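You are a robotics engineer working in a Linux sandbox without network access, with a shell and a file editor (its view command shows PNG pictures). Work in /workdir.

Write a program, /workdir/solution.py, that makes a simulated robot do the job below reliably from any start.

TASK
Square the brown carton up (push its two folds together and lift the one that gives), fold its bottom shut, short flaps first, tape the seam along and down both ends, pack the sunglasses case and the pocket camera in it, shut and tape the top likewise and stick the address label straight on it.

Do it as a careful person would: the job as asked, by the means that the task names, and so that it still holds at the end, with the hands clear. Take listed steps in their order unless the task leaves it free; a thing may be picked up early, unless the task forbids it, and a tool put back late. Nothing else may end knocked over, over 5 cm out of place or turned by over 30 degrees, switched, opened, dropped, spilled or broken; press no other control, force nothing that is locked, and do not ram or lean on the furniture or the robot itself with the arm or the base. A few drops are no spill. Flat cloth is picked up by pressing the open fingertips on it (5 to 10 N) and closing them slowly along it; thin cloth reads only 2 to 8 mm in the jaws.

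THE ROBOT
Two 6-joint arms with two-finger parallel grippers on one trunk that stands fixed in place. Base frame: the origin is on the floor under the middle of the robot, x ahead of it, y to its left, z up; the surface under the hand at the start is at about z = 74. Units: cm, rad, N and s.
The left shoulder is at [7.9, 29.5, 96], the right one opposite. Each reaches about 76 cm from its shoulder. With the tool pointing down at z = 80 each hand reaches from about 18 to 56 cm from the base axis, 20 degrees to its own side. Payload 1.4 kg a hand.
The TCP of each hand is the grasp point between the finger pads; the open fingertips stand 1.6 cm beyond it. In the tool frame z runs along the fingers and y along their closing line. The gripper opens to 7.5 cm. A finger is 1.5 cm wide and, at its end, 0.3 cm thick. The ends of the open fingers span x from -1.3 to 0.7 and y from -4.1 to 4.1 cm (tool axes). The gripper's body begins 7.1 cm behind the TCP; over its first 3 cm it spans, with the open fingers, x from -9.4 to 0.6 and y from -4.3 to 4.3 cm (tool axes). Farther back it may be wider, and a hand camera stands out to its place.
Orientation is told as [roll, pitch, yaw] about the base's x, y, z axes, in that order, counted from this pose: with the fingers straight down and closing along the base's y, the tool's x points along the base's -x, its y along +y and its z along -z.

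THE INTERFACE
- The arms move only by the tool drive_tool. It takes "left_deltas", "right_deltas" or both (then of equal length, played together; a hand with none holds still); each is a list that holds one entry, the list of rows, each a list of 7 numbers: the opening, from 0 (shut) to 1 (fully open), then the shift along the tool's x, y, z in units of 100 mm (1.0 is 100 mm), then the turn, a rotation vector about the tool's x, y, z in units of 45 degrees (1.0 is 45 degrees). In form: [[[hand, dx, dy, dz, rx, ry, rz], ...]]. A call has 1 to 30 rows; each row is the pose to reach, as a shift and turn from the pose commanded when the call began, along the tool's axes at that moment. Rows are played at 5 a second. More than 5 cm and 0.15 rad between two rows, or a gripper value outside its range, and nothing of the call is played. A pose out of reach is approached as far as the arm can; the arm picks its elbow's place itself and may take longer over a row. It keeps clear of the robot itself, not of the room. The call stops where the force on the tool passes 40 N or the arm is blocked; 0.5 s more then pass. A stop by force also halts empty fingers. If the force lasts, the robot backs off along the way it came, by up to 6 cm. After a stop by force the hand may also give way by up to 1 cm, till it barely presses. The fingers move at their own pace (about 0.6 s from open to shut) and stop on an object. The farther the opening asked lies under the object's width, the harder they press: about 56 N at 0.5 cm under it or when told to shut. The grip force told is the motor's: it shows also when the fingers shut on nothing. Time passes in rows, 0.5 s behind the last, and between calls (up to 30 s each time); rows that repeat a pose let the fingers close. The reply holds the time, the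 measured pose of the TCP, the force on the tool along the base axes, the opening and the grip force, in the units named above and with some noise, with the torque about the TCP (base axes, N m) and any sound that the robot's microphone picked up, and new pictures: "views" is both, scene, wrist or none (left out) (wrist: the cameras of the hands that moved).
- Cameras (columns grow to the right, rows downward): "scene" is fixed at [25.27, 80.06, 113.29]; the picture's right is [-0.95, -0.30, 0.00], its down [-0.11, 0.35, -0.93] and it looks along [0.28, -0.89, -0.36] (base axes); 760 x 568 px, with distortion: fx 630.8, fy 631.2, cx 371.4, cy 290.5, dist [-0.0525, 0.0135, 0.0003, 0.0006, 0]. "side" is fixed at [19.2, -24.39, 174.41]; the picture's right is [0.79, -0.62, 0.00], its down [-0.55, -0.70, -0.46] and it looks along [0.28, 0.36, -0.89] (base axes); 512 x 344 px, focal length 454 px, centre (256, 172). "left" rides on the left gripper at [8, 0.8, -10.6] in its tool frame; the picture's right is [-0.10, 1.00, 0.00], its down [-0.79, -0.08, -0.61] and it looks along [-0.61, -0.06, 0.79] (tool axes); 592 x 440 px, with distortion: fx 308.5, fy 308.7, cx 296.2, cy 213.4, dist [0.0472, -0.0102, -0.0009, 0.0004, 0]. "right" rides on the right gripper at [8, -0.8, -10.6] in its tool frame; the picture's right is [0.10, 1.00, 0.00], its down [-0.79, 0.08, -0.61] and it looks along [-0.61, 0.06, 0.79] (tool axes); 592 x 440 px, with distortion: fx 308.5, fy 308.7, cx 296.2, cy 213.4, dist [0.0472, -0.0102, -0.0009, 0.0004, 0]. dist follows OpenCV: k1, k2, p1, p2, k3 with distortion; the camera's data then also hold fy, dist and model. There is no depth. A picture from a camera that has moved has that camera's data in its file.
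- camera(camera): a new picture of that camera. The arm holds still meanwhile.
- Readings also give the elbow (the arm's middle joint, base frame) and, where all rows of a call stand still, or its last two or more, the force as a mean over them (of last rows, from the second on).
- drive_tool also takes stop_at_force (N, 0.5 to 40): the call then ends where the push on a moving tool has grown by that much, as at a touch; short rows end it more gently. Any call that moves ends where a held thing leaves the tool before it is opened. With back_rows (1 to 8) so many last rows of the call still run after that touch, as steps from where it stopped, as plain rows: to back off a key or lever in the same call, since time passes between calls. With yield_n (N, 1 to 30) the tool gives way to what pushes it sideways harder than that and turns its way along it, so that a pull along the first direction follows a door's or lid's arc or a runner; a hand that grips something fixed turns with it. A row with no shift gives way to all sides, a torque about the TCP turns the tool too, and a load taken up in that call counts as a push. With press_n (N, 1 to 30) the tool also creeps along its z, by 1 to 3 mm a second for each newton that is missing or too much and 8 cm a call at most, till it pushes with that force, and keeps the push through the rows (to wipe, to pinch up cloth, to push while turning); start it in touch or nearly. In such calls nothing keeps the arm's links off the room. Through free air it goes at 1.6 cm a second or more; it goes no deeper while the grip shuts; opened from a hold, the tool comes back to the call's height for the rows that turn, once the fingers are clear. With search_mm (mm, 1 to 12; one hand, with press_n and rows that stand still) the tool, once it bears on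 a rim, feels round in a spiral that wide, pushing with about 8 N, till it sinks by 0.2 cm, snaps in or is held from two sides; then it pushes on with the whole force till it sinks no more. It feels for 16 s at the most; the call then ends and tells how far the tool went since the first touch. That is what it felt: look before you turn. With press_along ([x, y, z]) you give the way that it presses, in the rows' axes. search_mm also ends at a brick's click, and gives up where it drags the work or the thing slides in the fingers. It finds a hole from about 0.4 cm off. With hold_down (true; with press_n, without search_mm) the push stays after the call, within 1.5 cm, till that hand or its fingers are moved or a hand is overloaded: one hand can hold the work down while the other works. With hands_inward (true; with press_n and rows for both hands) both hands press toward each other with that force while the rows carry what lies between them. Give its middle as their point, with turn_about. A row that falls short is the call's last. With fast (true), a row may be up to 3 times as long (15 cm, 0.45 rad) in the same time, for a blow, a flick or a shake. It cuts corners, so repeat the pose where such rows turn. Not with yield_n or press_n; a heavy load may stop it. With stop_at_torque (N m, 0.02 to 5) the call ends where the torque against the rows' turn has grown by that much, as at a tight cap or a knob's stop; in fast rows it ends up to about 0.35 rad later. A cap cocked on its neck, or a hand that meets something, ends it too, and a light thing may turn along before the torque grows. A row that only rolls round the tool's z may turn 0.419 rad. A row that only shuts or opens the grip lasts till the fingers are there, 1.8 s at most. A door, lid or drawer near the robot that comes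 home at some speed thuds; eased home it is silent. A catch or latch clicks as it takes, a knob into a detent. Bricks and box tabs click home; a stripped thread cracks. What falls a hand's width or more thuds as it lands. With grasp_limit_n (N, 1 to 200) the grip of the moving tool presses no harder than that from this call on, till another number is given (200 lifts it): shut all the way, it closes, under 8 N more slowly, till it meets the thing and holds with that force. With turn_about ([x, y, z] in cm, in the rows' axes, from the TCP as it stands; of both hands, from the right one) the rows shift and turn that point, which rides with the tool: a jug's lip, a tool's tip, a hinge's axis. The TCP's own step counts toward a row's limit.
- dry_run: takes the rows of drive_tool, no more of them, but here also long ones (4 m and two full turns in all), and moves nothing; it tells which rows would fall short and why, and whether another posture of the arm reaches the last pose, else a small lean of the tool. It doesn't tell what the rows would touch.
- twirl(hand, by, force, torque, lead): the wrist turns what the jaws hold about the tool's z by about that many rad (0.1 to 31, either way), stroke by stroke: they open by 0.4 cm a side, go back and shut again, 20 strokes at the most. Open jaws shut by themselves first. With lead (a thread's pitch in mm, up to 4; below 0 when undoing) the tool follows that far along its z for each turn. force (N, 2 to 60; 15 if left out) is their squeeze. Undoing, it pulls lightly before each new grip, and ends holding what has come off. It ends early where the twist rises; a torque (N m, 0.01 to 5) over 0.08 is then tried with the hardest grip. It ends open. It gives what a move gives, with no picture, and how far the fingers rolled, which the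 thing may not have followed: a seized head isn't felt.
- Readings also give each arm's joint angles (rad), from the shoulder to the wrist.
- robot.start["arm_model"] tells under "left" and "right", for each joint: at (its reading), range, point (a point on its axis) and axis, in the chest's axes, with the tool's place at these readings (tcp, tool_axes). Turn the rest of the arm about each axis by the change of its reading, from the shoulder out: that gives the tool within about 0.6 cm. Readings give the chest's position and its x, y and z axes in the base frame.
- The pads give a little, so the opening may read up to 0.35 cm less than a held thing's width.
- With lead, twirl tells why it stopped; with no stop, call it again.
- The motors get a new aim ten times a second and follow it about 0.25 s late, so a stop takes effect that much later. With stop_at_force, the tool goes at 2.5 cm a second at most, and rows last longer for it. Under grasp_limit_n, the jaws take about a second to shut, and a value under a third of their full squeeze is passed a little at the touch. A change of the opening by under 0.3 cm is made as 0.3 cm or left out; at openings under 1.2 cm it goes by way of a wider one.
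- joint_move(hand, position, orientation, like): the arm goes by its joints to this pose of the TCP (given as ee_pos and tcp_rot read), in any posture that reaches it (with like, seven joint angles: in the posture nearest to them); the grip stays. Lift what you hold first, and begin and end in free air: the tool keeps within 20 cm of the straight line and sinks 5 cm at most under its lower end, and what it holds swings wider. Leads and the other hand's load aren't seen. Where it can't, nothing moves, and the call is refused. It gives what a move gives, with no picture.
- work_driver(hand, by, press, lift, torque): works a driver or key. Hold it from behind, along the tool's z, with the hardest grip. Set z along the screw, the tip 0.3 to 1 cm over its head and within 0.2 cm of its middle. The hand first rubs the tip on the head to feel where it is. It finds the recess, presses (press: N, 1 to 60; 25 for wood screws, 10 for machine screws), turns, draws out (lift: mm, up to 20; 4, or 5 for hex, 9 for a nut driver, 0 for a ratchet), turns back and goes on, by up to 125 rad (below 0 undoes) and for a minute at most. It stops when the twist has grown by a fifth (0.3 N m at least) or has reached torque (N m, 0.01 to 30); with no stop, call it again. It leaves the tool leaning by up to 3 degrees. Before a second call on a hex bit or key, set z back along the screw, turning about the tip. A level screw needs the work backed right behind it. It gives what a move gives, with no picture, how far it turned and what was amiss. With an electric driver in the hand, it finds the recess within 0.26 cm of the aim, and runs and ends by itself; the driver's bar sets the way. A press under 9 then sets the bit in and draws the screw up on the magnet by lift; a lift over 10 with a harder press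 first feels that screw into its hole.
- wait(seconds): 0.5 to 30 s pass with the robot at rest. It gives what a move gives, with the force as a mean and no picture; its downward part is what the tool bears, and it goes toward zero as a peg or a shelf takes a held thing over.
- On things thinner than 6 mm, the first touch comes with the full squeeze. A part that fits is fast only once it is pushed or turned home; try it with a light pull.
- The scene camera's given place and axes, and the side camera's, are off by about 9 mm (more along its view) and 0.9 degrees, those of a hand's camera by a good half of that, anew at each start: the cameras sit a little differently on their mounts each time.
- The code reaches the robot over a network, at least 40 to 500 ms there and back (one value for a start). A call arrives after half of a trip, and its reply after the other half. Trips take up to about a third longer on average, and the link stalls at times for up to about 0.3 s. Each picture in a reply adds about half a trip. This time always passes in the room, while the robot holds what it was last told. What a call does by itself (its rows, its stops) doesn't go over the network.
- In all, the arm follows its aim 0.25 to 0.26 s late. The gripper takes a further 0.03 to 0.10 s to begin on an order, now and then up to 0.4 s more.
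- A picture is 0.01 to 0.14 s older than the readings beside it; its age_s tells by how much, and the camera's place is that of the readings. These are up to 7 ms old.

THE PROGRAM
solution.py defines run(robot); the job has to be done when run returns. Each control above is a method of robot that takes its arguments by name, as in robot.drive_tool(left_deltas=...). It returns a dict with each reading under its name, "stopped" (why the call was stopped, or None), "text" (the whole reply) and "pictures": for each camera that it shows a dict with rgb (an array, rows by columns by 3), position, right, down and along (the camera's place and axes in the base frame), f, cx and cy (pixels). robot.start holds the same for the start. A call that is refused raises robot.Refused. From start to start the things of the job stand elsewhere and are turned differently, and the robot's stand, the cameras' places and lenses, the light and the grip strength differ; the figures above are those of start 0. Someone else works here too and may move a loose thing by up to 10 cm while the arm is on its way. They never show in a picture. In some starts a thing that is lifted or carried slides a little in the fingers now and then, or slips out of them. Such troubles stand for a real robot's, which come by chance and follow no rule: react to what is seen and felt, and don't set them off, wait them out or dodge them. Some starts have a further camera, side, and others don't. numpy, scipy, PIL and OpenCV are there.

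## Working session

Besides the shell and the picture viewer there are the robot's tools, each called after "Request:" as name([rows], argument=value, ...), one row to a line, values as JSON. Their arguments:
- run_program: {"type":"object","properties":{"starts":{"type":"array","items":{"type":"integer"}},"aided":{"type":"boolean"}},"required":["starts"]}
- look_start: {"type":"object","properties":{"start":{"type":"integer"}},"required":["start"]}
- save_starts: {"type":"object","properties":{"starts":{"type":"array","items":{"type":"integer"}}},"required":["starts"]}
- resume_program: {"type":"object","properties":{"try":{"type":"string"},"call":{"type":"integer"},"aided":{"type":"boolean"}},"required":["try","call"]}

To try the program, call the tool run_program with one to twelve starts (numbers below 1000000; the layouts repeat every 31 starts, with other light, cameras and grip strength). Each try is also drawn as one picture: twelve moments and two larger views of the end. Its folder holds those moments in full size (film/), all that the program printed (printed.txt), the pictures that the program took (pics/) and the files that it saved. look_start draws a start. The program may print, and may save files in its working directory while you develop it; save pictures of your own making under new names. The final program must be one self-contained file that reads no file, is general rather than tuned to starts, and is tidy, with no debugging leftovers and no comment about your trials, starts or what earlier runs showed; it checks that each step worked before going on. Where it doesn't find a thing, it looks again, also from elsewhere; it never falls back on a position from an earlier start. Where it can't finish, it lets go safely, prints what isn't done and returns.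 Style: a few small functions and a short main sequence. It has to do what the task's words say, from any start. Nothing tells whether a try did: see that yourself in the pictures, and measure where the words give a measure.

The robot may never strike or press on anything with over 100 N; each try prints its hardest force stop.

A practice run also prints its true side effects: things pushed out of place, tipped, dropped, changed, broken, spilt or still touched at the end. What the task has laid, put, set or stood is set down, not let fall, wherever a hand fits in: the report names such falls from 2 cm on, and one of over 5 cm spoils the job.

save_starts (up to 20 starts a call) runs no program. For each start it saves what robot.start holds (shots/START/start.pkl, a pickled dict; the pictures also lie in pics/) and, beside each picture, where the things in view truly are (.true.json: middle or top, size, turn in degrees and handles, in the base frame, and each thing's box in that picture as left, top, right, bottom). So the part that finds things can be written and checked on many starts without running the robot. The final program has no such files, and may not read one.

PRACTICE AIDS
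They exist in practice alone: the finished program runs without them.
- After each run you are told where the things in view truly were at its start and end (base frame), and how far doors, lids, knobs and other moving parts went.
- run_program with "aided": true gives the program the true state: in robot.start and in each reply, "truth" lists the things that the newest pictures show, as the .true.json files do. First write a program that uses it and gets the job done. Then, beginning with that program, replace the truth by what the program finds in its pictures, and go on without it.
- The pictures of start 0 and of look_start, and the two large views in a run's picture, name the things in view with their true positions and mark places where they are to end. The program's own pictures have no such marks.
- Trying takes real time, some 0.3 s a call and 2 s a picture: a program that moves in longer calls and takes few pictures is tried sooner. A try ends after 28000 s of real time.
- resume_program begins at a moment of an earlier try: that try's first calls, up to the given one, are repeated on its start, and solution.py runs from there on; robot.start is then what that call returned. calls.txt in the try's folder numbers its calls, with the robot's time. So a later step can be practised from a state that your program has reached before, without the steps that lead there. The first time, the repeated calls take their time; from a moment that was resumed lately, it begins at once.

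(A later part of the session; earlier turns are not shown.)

```bash
cd /workdir && ls src dev && wc -l src/* dev/*.py
```

```text
dev:
col.py
dry
e1.py
e2.py
e3.py
e4.py
e5.py
e6.py
e7.py
e8.py
harness.py
kin.py
lib0.py
m.py
mk
mock
mont.py
o
out.txt
reach.py
t1.py
t2.py
t3.py
t4.py
t5.py
t6.py
viz.py
x1.py
x2.py
x3.py
x4.py
x5.py

src:
a_core.py
b_things.py
c_steps.py
d_taping.py
e_packing.py
  344 src/a_core.py
    7 src/b_things.py
  327 src/c_steps.py
  152 src/d_taping.py
   56 src/e_packing.py
   59 dev/col.py
   11 dev/e1.py
   25 dev/e2.py
    8 dev/e3.py
   35 dev/e4.py
   10 dev/e5.py
   32 dev/e6.py
   20 dev/e7.py
   21 dev/e8.py
  105 dev/harness.py
   28 dev/kin.py
  314 dev/lib0.py
    4 dev/m.py
   11 dev/mont.py
   15 dev/reach.py
    5 dev/t1.py
   19 dev/t2.py
   29 dev/t3.py
   12 dev/t4.py
   24 dev/t5.py
   21 dev/t6.py
   27 dev/viz.py
    3 dev/x1.py
   29 dev/x2.py
    4 dev/x3.py
    4 dev/x4.py
    5 dev/x5.py
 1766 total
```

```bash
cd /workdir && cat src/a_core.py src/b_things.py
```

```text
"""Make up the brown carton, pack it, tape it shut and label it.

Units are cm, degrees and N, in the robot's base frame.
"""
import itertools
from typing import NamedTuple

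import cv2
import numpy as np
from scipy.spatial.transform import Rotation

X, Y, Z = np.eye(3)
ZERO = np.zeros(3)
TABLE = 74.0


class Trouble(Exception):
    """A step did not work and could not be put right."""


# ---------------------------------------------------------------- geometry

def vec(*parts):
    return np.array(parts, float)


def norm(v):
    return float(np.linalg.norm(v))


def unit(v):
    return np.asarray(v, float) / norm(v)


def cosd(angle):
    return np.cos(np.radians(angle))


def sind(angle):
    return np.sin(np.radians(angle))


def wrap(angle, period=360):
    return (angle + period / 2) % period - period / 2


def heading(v):
    return float(np.degrees(np.arctan2(v[1], v[0])))


def turn(axis, angle):
    x, y, z = axis
    K = np.array([[0, -z, y], [z, 0, -x], [-y, x, 0]])
    return np.eye(3) + sind(angle) * K + (1 - cosd(angle)) * K @ K


def rotvec(R):
    return Rotation.from_matrix(R).as_rotvec()


def matrix(rotation_vector):
    return Rotation.from_rotvec(rotation_vector).as_matrix()


class Frame(NamedTuple):
    """Where a thing is: a point of it and its axes."""
    p: np.ndarray
    R: np.ndarray

    def at(self, x=0.0, y=0.0, z=0.0):
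        return self.p + self.R @ vec(x, y, z)

    def local(self, points):
        return (points - self.p) @ self.R

    def moved(self, x=0.0, y=0.0, z=0.0):
        return Frame(self.at(x, y, z), self.R)

    @property
    def yaw(self):
        return heading(self.R[:, 0])


def level(x, y, z, yaw):
    return Frame(vec(x, y, z), turn(Z, yaw))


# ---------------------------------------------------------------- the arms

DOWN = np.diag([-1.0, 1.0, -1.0])
FINGERTIP, WRIST = vec(0, 0, 1.6), vec(-4.4, 0, -16.6)
UPPER_ARM, FOREARM, WRIST_LINK = 26.4, 25.23, 7.4
JOINT_LOW, JOINT_HIGH = vec(-140, -88, -20, -74.2, -88, -118), vec(140, 118, 161, 101.8, 88, 118)
JOINT_STIFFNESS = vec(140, 140, 140, 17.5, 17.5, 17.5)    # N cm per degree
WIDE = 7.5
DECK = (level(0, 0, 77, 0), vec(16, 60, 10))    # what the arms stand on


class Way(NamedTuple):
    """A pose for a hand's working point, with the jaws' opening and the force to push with."""
    p: np.ndarray
    R: np.ndarray
    grip: float = None
    push: np.ndarray = ZERO

    def shifted(self, by):
        return self._replace(p=self.p + by)

    def jaws(self, grip):
        return self._replace(grip=grip)

    def pushing(self, push):
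        return self._replace(push=push)


def tool(azimuth, lean, roll=0.0):
    """Tool axes with the fingers leaning from straight down to point toward an azimuth."""
    return turn(Z, azimuth) @ turn(Y, -lean) @ turn(Z, roll) @ DOWN


def shoulder(side):
    return vec(6, 30 * side, 96)


def arm_joints(side, tcp, R):
    """Joint angles for a pose, and by about how many degrees it lies within the arm's range."""
    wrist = tcp + R @ WRIST - shoulder(side)
    swing = heading(wrist)
    M = turn(Z, -swing) @ R @ DOWN
    pitch, roll = heading((M[2, 2], M[0, 2])), heading((M[1, 1], M[1, 0]))
    lean = -np.degrees(np.arcsin(np.clip(M[1, 2], -1, 1)))
    out, up = norm(wrist[:2]) - 2 + WRIST_LINK * sind(pitch), wrist[2] + WRIST_LINK * cosd(pitch)
    span = np.hypot(out, up)
    elbow = np.degrees(np.arccos(np.clip((span ** 2 - UPPER_ARM ** 2 - FOREARM ** 2) / (2 * UPPER_ARM * FOREARM), -1, 1)))
    lift = heading((up, out)) - heading((UPPER_ARM + FOREARM * cosd(elbow), FOREARM * sind(elbow)))
    q = vec(swing, lift, elbow, pitch + 180 - lift - elbow, lean, roll)
    return q, min((q - JOINT_LOW).min(), (JOINT_HIGH - q).min(), 4 * (UPPER_ARM + FOREARM - span))


def arm_chain(side, q):
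    """The pose for joint angles, with a point on each joint's axis and the axes."""
    A = turn(Z, q[0])
    points = [shoulder(side), shoulder(side) + 2 * A[:, 0]]
    for length, slope in zip((UPPER_ARM, FOREARM, WRIST_LINK), np.cumsum(q[1:4])):
        points.append(points[-1] + length * A @ turn(Y, slope)[:, 2])
    B = A @ turn(Y, q[1:4].sum() - 180)
    C = B @ turn(X, q[4])
    R = C @ turn(Z, q[5]) @ DOWN
    axes = [Z, A[:, 1], A[:, 1], A[:, 1], B[:, 0], C[:, 2]]
    return points[-1] - R @ WRIST, R, np.array(points + points[-1:]), np.array(axes)


def beads(start, end, radius, count):
    return np.column_stack([np.linspace(start, end, count), np.full(count, radius)])


def hand_beads(side, opening):
    """Balls (x, y, z, radius in tool axes) that fill the gripper, its camera and the wrist."""
    parts = [beads((-4.4, 0, -10), (-4.4, 0, -19), 3.0, 4), beads((1, 0, -10), (8, 0, -11), 1.0, 4),
             [(8.4, 0.8 * side, -11.2, 1.8)], beads((-8, 0, -7.2), (-0.8, 0, -7.2), 1.4, 4)]
    for s in (-1, 1):
        plate, finger = s * max(3.1, opening / 2 + 1.3), s * (opening / 2 + 0.2)
        parts += [beads((-8, plate, -7.2), (-0.8, plate, -7.2), 1.4, 4),
                  beads((-0.3, finger, 0), (-0.5, finger + 0.5 * s, -5), 0.6, 4),
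                  beads((-1.9, finger, 0), (-8.4, finger + 0.5 * s, -5.5), 0.6, 6)]
    return np.vstack(parts)


def clearance(balls, blocks):
    """The least distance from balls to blocks, each a frame and its half sizes."""
    least = np.inf
    for frame, half in blocks:
        d = np.abs(frame.local(balls[:, :3])) - half
        least = min(least, (np.linalg.norm(d.clip(0), axis=1) + d.max(1).clip(None, 0) - balls[:, 3]).min())
    return least


class Hand:
    """One arm: what it reads, what it was last told, and the point of it that does the work."""

    def __init__(self, rig, name, side):
        self.rig, self.name, self.side = rig, name, side
        self.point, self.load, self.load_at = FINGERTIP, 0.0, ZERO
        self.way, self.aside = Way(ZERO, DOWN, WIDE), False
        self.read(rig.robot.start)
        self.resync()

    def read(self, reply):
        self.tcp = np.array(reply[self.name + "_ee_pos"], float)
        self.R = Rotation.from_euler("xyz", reply[self.name + "_tcp_rot"]).as_matrix() @ DOWN
        self.opening = reply[self.name + "_gripper_width"]

    @property
    def p(self):
        return self.tcp + self.R @ self.point

    def resync(self):
        """After a stop the robot counts from where the hand is."""
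        self.sent, self.bias = (self.tcp, self.R), ZERO
        self.way = Way(self.p, self.R, self.way.grip)

    def work_with(self, point=FINGERTIP, load=0.0, load_at=ZERO):
        """From now on ways are for this point (tool axes), and the arm bears this load."""
        self.way = self.way.shifted(self.way.R @ (point - self.point))
        self.point, self.load, self.load_at = point, load, load_at

    def joints(self, way):
        return arm_joints(self.side, way.p - way.R @ self.point, way.R)

    def balls(self, way):
        balls = hand_beads(self.side, way.grip or 0.0)
        return np.column_stack([(balls[:, :3] - self.point) @ way.R.T + way.p, balls[:, 3]])

    def ease(self, ways, blocks=()):
        """1 if the ways are well in reach and clear of the blocks, under 0 if they are not at all."""
        return min(1.0, *(min(self.joints(w)[1] / 10, clearance(self.balls(w), blocks)) for w in ways))

    def command(self, way):
        """The pose to ask for, so that the soft joints come to rest at the way and push as it says."""
        q = self.joints(way)[0]
        tcp, R, points, axes = arm_chain(self.side, q)
        torque = np.cross(axes, tcp + R @ self.point - points) @ way.push
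        torque += np.cross(axes, tcp + R @ self.load_at - points) @ Z * self.load
        bent, bent_R = arm_chain(self.side, q + torque / JOINT_STIFFNESS)[:2]
        return way.p - way.R @ self.point + bent - tcp + self.bias, bent_R @ R.T @ way.R

    def between(self, a, b, share, by_joints):
        if by_joints:
            tcp, R = arm_chain(self.side, (1 - share) * self.joints(a)[0] + share * self.joints(b)[0])[:2]
            return Way(tcp + R @ self.point, R, b.grip)
        R = a.R @ matrix(share * rotvec(a.R.T @ b.R))
        return Way(a.p + share * (b.p - a.p), R, b.grip, a.push + share * (b.push - a.push))

    def rows_needed(self, a, b, step, by_joints):
        poses = [self.command(self.between(a, b, share, by_joints)) for share in np.linspace(0, 1, 5)]
        rates = [max(norm(p - p0) / step, norm(rotvec(R0.T @ R)) / 0.13) for (p0, R0), (p, R) in zip(poses, poses[1:])]
        return max(1, int(np.ceil(4 * max(rates))))

    def miss(self):
        """By how much the hand is off its way, leaving out the direction it pushes in."""
        miss = self.way.p - self.p
        if self.way.push.any():
            miss = miss - unit(self.way.push) * (miss @ unit(self.way.push))
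        return miss

    def move(self, *ways, **options):
        return self.rig.move({self: list(ways)}, **options)

    def settle(self, way, **options):
        return self.rig.settle({self: way}, **options)

    def set_jaws(self, grip, **options):
        return self.move(self.way.jaws(grip), hold=2, **options)


class Rig:
    """Both arms, moved along ways."""

    def __init__(self, robot):
        self.robot, self.heard = robot, ""
        self.left, self.right = self.hands = Hand(self, "left", 1), Hand(self, "right", -1)

    def call(self, name, **arguments):
        reply = getattr(self.robot, name)(**arguments)
        self.heard += f" {reply.get('heard') or ''}"
        if "left_ee_pos" in reply:
            for hand in self.hands:
                hand.read(reply)
        return reply

    def move(self, plans, step=3.5, hold=0, steer=0.0, by_joints=False, **options):
        """Play each hand's ways together. With steer, that share of the miss is made up for from then on."""
        plans = {hand: [ways] if isinstance(ways, Way) else ways for hand, ways in plans.items()}
        rows = {hand: [] for hand in plans}
        for k in range(max(map(len, plans.values()))):
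            goals = {hand: ways[min(k, len(ways) - 1)] for hand, ways in plans.items()}
            goals = {hand: way.jaws(hand.way.grip) if way.grip is None else way for hand, way in goals.items()}
            count = max(hand.rows_needed(hand.way, goal, step, by_joints) for hand, goal in goals.items())
            for hand, goal in goals.items():
                rows[hand] += [hand.between(hand.way, goal, (i + 1) / count, by_joints) for i in range(count)]
                hand.way = goal
        went = self.play({hand: ways + ways[-1:] * hold for hand, ways in rows.items()}, options)
        for hand in plans:
            hand.bias = np.clip(hand.bias + steer * hand.miss(), -3, 3)
        return went

    def play(self, rows, options):
        rows = {hand: self.within_limits(hand, ways) for hand, ways in rows.items()}
        length = max(map(len, rows.values()))
        for first in range(0, length, 30):
            deltas = {}
            for hand, poses in rows.items():
                part = (poses + poses[-1:] * length)[first:min(first + 30, length)]
                p0, R0 = hand.sent
                deltas[hand.name + "_deltas"] = [[[float(grip / WIDE), *(R0.T @ (p - p0) / 10).tolist(),
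                                                   *(rotvec(R0.T @ R) * 4 / np.pi).tolist()] for p, R, grip in part]]
                hand.sent = part[-1][:2]
            reply = self.call("drive_tool", **deltas, **options)
            if reply["stopped"] or "out of reach" in reply["text"]:
                for hand in rows:
                    hand.resync()
                return False
        return True

    @staticmethod
    def within_limits(hand, ways):
        """The poses to send for these ways, with more put in where a step would be too long."""
        poses, (p0, R0) = [], hand.sent
        for way in ways:
            p, R = hand.command(way)
            swing = rotvec(R0.T @ R)
            count = int(max(norm(p - p0) / 4.8, norm(swing) / 0.145)) + 1
            poses += [(p0 + (p - p0) * i / count, R0 @ matrix(swing * i / count), way.grip) for i in range(1, count + 1)]
            p0, R0 = p, R
        return poses

    def settle(self, goals, within=0.2, tries=3, **options):
        """Go to the ways and correct until the readings agree with them."""
        for _ in range(tries):
            if not self.move(goals, hold=1, steer=0.8, **options):
                return False
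            if all(norm(hand.miss()) < within for hand in goals):
                break
        return True

    def travel(self, plans):
        """A long way through free air."""
        for hand in plans:
            hand.bias = ZERO
        if not self.move(plans, by_joints=True):
            raise Trouble("an arm was stopped on its way")


def easiest(options, ease):
    """The first of the options that is easy enough, or else the easiest."""
    best, best_ease = None, -np.inf
    for option in options:
        value = ease(*option)
        if value > best_ease:
            best, best_ease = option, value
        if value >= 1:
            break
    return best


# ---------------------------------------------------------------- the things

LONG, SHORT, HIGH, FLAP, BOARD = 20.0, 14.0, 10.1, 7.0, 0.35    # the carton
CARTON = vec(SHORT / 2 + BOARD, LONG / 2 + BOARD, HIGH / 2 + BOARD)
TAPING_YAW = -42.0
```

```bash
cd /workdir && cat src/c_steps.py
```

```text
# ---------------------------------------------------------------- making up the carton

def rest_way(hand, swing=-40):
    """Where a hand waits: swung in, with its camera on the work, or swung out of the other's way."""
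    azimuth = swing * hand.side
    return Way(shoulder(hand.side) + turn(Z, azimuth) @ vec(24, 0, 11), tool(azimuth, 30), WIDE)


def resting(hand):
    return norm(hand.way.p - rest_way(hand).p) < 1


def above(hand, way, height):
    """A way raised to a height, and leaning outward as far as the arm's reach needs there."""
    way = way.shifted(max(0, height - way.p[2]) * Z).pushing(ZERO)
    axis = np.cross(unit((way.p - shoulder(hand.side)) * (1, 1, 0)), Z)
    options = [(way._replace(R=turn(axis, angle) @ way.R),) for angle in range(0, 70, 5)]
    return easiest(options, lambda raised: hand.ease([raised]))[0]


def withdraw(job, *hands, height=103):
    job.rig.move({hand: above(hand, hand.way, height) for hand in hands})
    job.rig.travel({hand: rest_way(hand) for hand in job.rig.hands if hand in hands or hand.aside})
    for hand in job.rig.hands:
        hand.aside = False


def approach(job, goals, height=103):
    """Bring hands over their goals and down to them, a resting hand making room."""
    plans = {hand: above(hand, way, height) for hand, way in goals.items()}
    for hand in job.rig.hands:
        hand.aside = hand not in goals and (hand.aside or resting(hand))
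        if hand.aside:
            plans[hand] = rest_way(hand, 15)
    job.rig.travel(plans)
    job.rig.move(goals, hold=1, steer=0.8)


def fold_ways(job, flat):
    """Each hand's shut fingertips on the table at its fold, leaning so as to clear what stands beside it."""
    def way(hand, x, lean, out):
        fold = LONG / 2 if hand.side > 0 else -LONG / 2 - SHORT
        return Way(flat.at(x, fold), flat.R @ turn(Y, -out) @ turn(X, -hand.side * lean) @ DOWN, 0)

    def best(hand, x):
        def ease(lean, out):
            low = way(hand, x, lean, out)
            high = low.shifted(flat.R @ vec(0, 2, 14)) if hand.side < 0 else low
            return hand.ease([low.shifted(0.7 * hand.side * flat.R[:, 1]), high], job.blocks())
        option = easiest([(lean, out) for lean in (19, 14) for out in (10, 20, 30, 38)], ease)
        return ease(*option), way(hand, x, *option)
    places = (-1, -3, 1, -4.5, 3, -7, -9)
    left, right = ({x: best(hand, x) for x in places} for hand in job.rig.hands)
    pairs = [(a, b) for b in places[:5] for a in places if abs(a - b) <= 4.5]
    a, b = easiest(sorted(pairs, key=lambda pair: abs(pair[0] - pair[1])), lambda a, b: min(left[a][0], right[b][0]))
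    return {job.rig.left: left[a][1], job.rig.right: right[b][1]}


def meet_folds(job, flat, height):
    """Feel for the table, then close in on the folds with the right fingertip level with its crease."""
    rig, left, right = job.rig, job.rig.left, job.rig.right
    across, ways = flat.R[:, 1], fold_ways(job, flat)
    beside = {hand: way.shifted(0.9 * hand.side * across) for hand, way in ways.items()}
    approach(job, {hand: way.shifted(2.5 * Z) for hand, way in beside.items()}, 92)
    rig.move({hand: way.shifted(-0.9 * Z) for hand, way in beside.items()}, step=1, hold=2)
    ways = {hand: way.shifted((hand.p[2] - TABLE) * Z) for hand, way in ways.items()}
    for ahead in (-0.9, -0.6, -0.3, 0, 0.3):
        rig.move({left: ways[left].shifted(-ahead * across).pushing(-2 * across - 4 * Z),
                  right: ways[right].shifted(ahead * across + height * Z).pushing(across)}, step=0.4, hold=1)
        right.bias = right.bias + 0.9 * right.miss()
    return ways[left]._replace(p=left.p), ways[right]._replace(p=right.p)


def open_fold(job, flat, height, force):
    """Push the folds together and lift the right one. Tells "open", "locked" or "slipped"."""
    rig, left, right = job.rig, job.rig.left, job.rig.right
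    low, fold = meet_folds(job, flat, height)

    def push(angle, newtons, slide=0.0):
        top = fold.shifted(flat.R @ vec(0, 13.3 - 13.3 * cosd(angle) - slide, 13.3 * max(0, sind(angle) - 0.035)))
        foot = low.shifted(-slide * flat.R[:, 1])
        line = newtons * unit(top.p - foot.p)
        rig.move({left: foot.pushing(line * (1, 1, 0) - 4 * Z), right: top.pushing(-line)}, step=0.5, hold=1)
        job.note("push", angle, newtons, norm(left.p - right.p))
        return norm(left.p - right.p)
    span = push(0, 7)
    outcome = "slipped"
    if span > norm(low.p - fold.p) - 2.5 and all(push(13, newtons) > span - 3 for newtons in (8, 14, force)):
        push(20, 13), push(28, 11)
        outcome = "open" if push(40, 7) < span - 1.0 else "locked"
    if outcome == "open":
        for angle, newtons, slide in ((52, 6, 3), (70, 4, 7), (85, 3, 11)):
            push(angle, newtons, slide)
    else:
        push(4, 3)
        rig.move({hand: hand.way.pushing(ZERO).shifted(3 * Z + 0.5 * hand.side * flat.R[:, 1]) for hand in rig.hands})
        withdraw(job, left, right)
    return outcome


def crease_walls(job, flat):
    """Bend the opened walls past square, so that they spring back to it."""
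    rig, left, right = job.rig, job.rig.left, job.rig.right
    tube = flat.moved(y=flat.local(left.p)[1] - LONG / 2 - 0.3)
    x = tube.local(right.p)[0]
    feet = [(Way(left.way.p + 0.3 * Z, flat.R @ turn(Y, -out) @ turn(X, -48) @ DOWN, 0, flat.R @ vec(0, -3, -3)),) for out in (0, 10, 20)]
    foot, = easiest(feet, lambda way: left.ease([way]))
    R = turn(flat.R[:, 0], 12) @ right.way.R

    def wall(angle, force):
        slope = turn(X, -angle)
        return Way(tube.at(x, -LONG / 2, BOARD) + tube.R @ slope @ vec(0, -12.5, -0.4), R, 0, force * tube.R @ slope @ Z)
    left.move(foot)
    for angle in (100, 112, 125, 135):
        right.move(wall(angle, 4), step=1, hold=1, steer=0.5)
        job.note("crease", angle)
    right.move(wall(138, 6), hold=10)
    job.note("crease", 138)
    rig.move({right: [wall(120, 0), wall(100, 0), wall(80, 0).shifted(tube.R @ vec(0, -1.5, 2))],
              left: [foot, foot, foot.pushing(ZERO).shifted(tube.R @ vec(0, 3, 2))]}, step=1.5)
    left.move(above(left, left.way.shifted(tube.R @ vec(0, 2, 0)), 88))
    withdraw(job, left, right)
    return tube


def square_up(job):
    height, force = 0.5, 20
    for _ in range(6):
        flat = job.find_flat()
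        outcome = open_fold(job, flat, height, force)
        job.note(outcome)
        if outcome == "open":
            job.carton = crease_walls(job, flat)
            return
        height, force = (height + 0.2, min(force + 2, 24)) if outcome == "locked" else (height - 0.25, force)
    raise Trouble("the carton's fold did not give")


def flap_grip(spot, lean, along=0.0, tilt=90.0):
    """The far long flap of an upright carton (tilt 90), or the upper one of a lying carton (0), in the jaws."""
    R = spot.R @ turn(Y, tilt - 90)
    return Way(spot.p + R @ vec(SHORT / 2 + BOARD / 2, along, HIGH / 2 + FLAP - 3), R @ tool(90, lean))


def stand_up(job, foot):
    """Take the lying carton by its upper flap and stand it on the work spot. foot: its lower end's length."""
    hand, tube = job.rig.right, job.find_lying()
    middle = tube.moved(z=SHORT / 2 + BOARD)

    def path(lean, along, first):
        ways = [flap_grip(middle, lean, along, 0)._replace(R=flap_grip(middle, lean, along, first).R)]
        for tilt in np.linspace(first, 90, 5):
            share = (tilt - first) / (90 - first)
            x, y, _ = tube.p + share * (job.spot - tube.p)
            z = TABLE + (HIGH / 2 + foot) * sind(tilt) + (SHORT / 2 + BOARD) * cosd(tilt) + 2 * min(1, 4 * share)
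            ways.append(flap_grip(level(x, y, z, (1 - share) * tube.yaw), lean, along, tilt))
        ways[1] = ways[1]._replace(p=ways[0].p + 3.5 * Z)
        return [ways[0].shifted(-5 * ways[0].R[:, 2])] + ways
    options = [(lean, along, first) for first in (15, 25, 35) for lean in (40, 30, 50, 60) for along in (0, -3, 3)]
    before, start, lifted, *ways = path(*easiest(options, lambda *option: hand.ease(path(*option), [DECK])))
    approach(job, {hand: before.jaws(5.5)})
    hand.move(start, step=2, hold=1)
    job.note("at flap")
    hand.move(start.jaws(1.8), lifted.jaws(0), step=1, hold=3, grasp_limit_n=25)
    job.note("pinched")
    hand.move(*ways, step=2.5, hold=1, steer=0.8)
    job.note("upright")
    hand.move(ways[-1].shifted(-2.3 * Z), step=1, hold=1)
    hand.set_jaws(3)
    hand.move(hand.way.shifted(-5 * hand.way.R[:, 2]))
    withdraw(job, hand)
    job.carton = level(*job.spot[:2], TABLE + foot + HIGH, 0)


def bend_short_flap(job, end, start, goal):
    """Pinch a short flap and bend it. Inward it ends between the long ones, which keeps the carton square."""
    box, sense = job.find_upright(), np.sign(goal)

    def way(angle, reach, lean, out):
        hinge = box.at(0, end * LONG / 2)
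        return Way(hinge + box.R @ turn(X, end * angle) @ vec(-1.5, 0, reach), box.R @ turn(X, end * lean) @ tool(0, out))

    def path(out):
        first = start + 15 * sense
        bends = [(angle, 4.5, angle) for angle in (*np.linspace(first, goal, 5)[1:], 0.57 * goal)]
        return [way(*w, out) for w in ((start, 10, first + 7 * sense), (start, 4.5, first), (start + 12 * sense, 4.5, first), *bends, (0.54 * goal, 11, 0.54 * goal))]
    hands = job.rig.hands[::-int(end * np.sign(start + goal))]
    hand, out = easiest([(hand, out) for out in (28, 20, 36, 10) for hand in hands], lambda hand, out: hand.ease(path(out), job.blocks()))
    over, down, pinch, *bend, back, free = path(out)
    approach(job, {hand: over.jaws(4.5)})
    hand.move(down, step=2, hold=1)
    hand.move(pinch.jaws(0), hold=3, grasp_limit_n=20)
    job.note("pinched", hand.name, out)
    hand.move(*bend, hold=1)
    job.note("bent")
    hand.move(back)
    hand.set_jaws(3)
    hand.move(free)
    withdraw(job, hand)


def on_flap(hinge, inward, angle, reach, force, gap=0.6):
    """The point on the outer face of a flap that is folded by an angle, and a push against it there."""
    along, outward = cosd(angle) * Z + sind(angle) * inward, sind(angle) * Z - cosd(angle) * inward
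    return hinge + reach * along + gap * outward, -force * outward


def fold_short_flaps(job):
    for end in (1, -1):
        bend_short_flap(job, end, 0, 62)
    rig, box = job.rig, job.find_upright()

    def ways(angle, reach, force, gap=0.6, lean=None):
        plans = {}
        for hand in rig.hands:
            p, push = on_flap(box.at(0, hand.side * LONG / 2), -hand.side * box.R[:, 1], angle, reach, force, gap)
            plans[hand] = Way(p, box.R @ tool(-90 * hand.side, lean or 48 - angle / 10), 4.5, push)
        return plans
    approach(job, ways(10, 5.5, 0, 3.5))
    for angle, reach in ((20, 5.5), (40, 5.5), (60, 5.2), (80, 5), (100, 4.8), (115, 4.8), (130, 4.8), (140, 4.8)):
        rig.move(ways(angle, reach, 2.5 + angle / 50), step=1, steer=0.3)
        job.note("short", angle)
    rig.move(ways(140, 4.8, 9), step=0.8, hold=4)
    job.note("pressed")
    for plans in (ways(100, 4.8, 0, lean=34), ways(45, 4.8, 0, 2, 34), ways(10, 9, 0, 2, 34)):
        rig.move(plans, step=1.5)
    withdraw(job, *rig.hands)


def turn_for_taping(job):
    """Drag the carton round by a long flap until the seam runs between the two arms."""
    hand, box = job.rig.right, job.find_upright()
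    goal = level(*job.tape_spot[:2], box.p[2], TAPING_YAW)

    def path(lean):
        start, end = (flap_grip(frame.moved(z=-HIGH / 2), lean, -2) for frame in (box, goal))
        return [start.shifted(5 * Z), start, end.shifted(0.2 * Z), end.shifted(5 * Z)]
    over, start, end, free = path(*easiest([(35,), (45,), (55,)], lambda lean: hand.ease(path(lean))))
    approach(job, {hand: over.jaws(5)})
    hand.move(start, step=2, hold=1)
    hand.set_jaws(0, grasp_limit_n=20)
    hand.move(end, step=2, hold=1)
    hand.set_jaws(3.5)
    hand.move(free)
    withdraw(job, hand)
    job.carton = goal


def fold_long_flaps(job):
    rig, box = job.rig, job.find_upright()
    axes = {rig.left: box.R @ tool(0, 50), rig.right: box.R @ tool(125, 50, -20)}

    def ways(angle, reach, force, gap=0.6):
        plans = {}
        for hand in rig.hands:
            hinge = box.at(-hand.side * SHORT / 2, hand.side * np.interp(angle, (40, 75), (0, 2.5)), BOARD / 2)
            p, push = on_flap(hinge, hand.side * box.R[:, 0], angle, reach, force, gap)
            plans[hand] = Way(p, axes[hand], 0, push)
        return plans
    approach(job, ways(0, 5.7, 0, 3.5))
    for angle in (5, 20, 35, 50, 65, 80, 90):
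        rig.move(ways(angle, 5.7, min(8, 3 + angle / 8)), step=1, steer=0.6)
        job.note("long", angle)
    rig.move(ways(92, 5.7, 12), step=0.8, hold=4)
    job.note("pressed")
    for plans in (ways(70, 5.7, 2), ways(50, 6, 0, 1), ways(40, 8, 0, 3)):
        rig.move(plans, step=1.5)
    withdraw(job, *rig.hands)



def on_short_wall(hand, middle, R, force=0.0, gap=0.0):
    inward = -hand.side * middle.R[:, 1]
    return Way(middle.p - (LONG / 2 + BOARD + gap) * inward, R, 0, force * inward)


def carry_between(job, places, axes, force):
    """Clamp the carton's short walls between two fingertips and take the point midway through the places."""
    rig, gap = job.rig, 0.0

    def held(k, **options):
        return {hand: on_short_wall(hand, places[k], axes[hand][k], **options) for hand in rig.hands}
    approach(job, held(0, gap=2.8))
    for _ in range(2):
        rig.move(held(0, force=force, gap=gap), step=1, hold=2)
        gap += (norm(rig.left.p - rig.right.p) - norm(rig.left.way.p - rig.right.way.p)) / 2
        job.note("held", gap)
    for k in range(1, len(places)):
        rig.move(held(k, force=force, gap=gap), step=1.2, hold=1, steer=0.4)
        job.note("carried")
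    rig.move(held(-1, gap=2.8), step=1)
    withdraw(job, *rig.hands)


def turn_back(job):
    """Slide the shut carton round until it faces the robot again."""
    start, end = job.find_upright().moved(z=-HIGH / 2), job.spot + (4, 2, 0)
    places = [level(*(start.p + share * (end - start.p))[:2], start.p[2], (1 - share) * start.yaw) for share in np.linspace(0, 1, 5)]

    def ease(hand, R):
        return min(hand.ease([on_short_wall(hand, place, R, gap=gap) for gap in (1.5, 2.8)], [(place, CARTON), DECK]) for place in places[::4])
    axes = {hand: [max((tool(-azimuth * hand.side, lean, roll) for azimuth in (60, 75, 90, 105) for lean in (35, 45, 55) for roll in range(-90, 91, 30)),
                       key=lambda R: ease(hand, R))] * len(places) for hand in job.rig.hands}
    carry_between(job, places, axes, 3)
    job.carton = places[-1].moved(z=HIGH / 2)


def lay_on_side(job):
    """Lift the carton by its near side, so that it swings over, and lay it down with its open end toward the robot."""
    start, hands = job.find_upright().moved(-4.5, 0, -HIGH / 2 - 1), job.rig.hands
    shares, heights = (0, 0.2, 0.45, 0.75, 1, 1, 1), TABLE + vec(start.p[2] - TABLE, 13.5, 16, 18, 18.5, 14.5, 11.6)

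    def plan(dx, dy):
        end = job.spot + (dx, dy, 0)
        places = [level(*(start.p + share * (end - start.p))[:2], z, (1 - share) * start.yaw) for share, z in zip(shares, heights)]

        def rolled(hand, lean):
            return [turn(Y, 60 * share - lean) @ turn(X, -45 * hand.side) @ DOWN for share in shares]

        def ease(hand, axes):
            return hand.ease([on_short_wall(hand, place, R, gap=2.8) for place, R in zip(places, axes)], job.blocks() + [DECK])
        axes = {hand: easiest([(rolled(hand, lean),) for lean in (50, 60, 40, 68)], lambda axes: ease(hand, axes))[0] for hand in hands}
        return places, axes, min(ease(hand, axes[hand]) for hand in hands)
    places, axes, _ = easiest((plan(dx, dy) for dy in (3, 0, 7, 11) for dx in (7, 4, 1)), lambda places, axes, ease: ease)
    carry_between(job, places, axes, 7)
    job.carton = level(*(places[-1].p + X)[:2], TABLE, 0)
```

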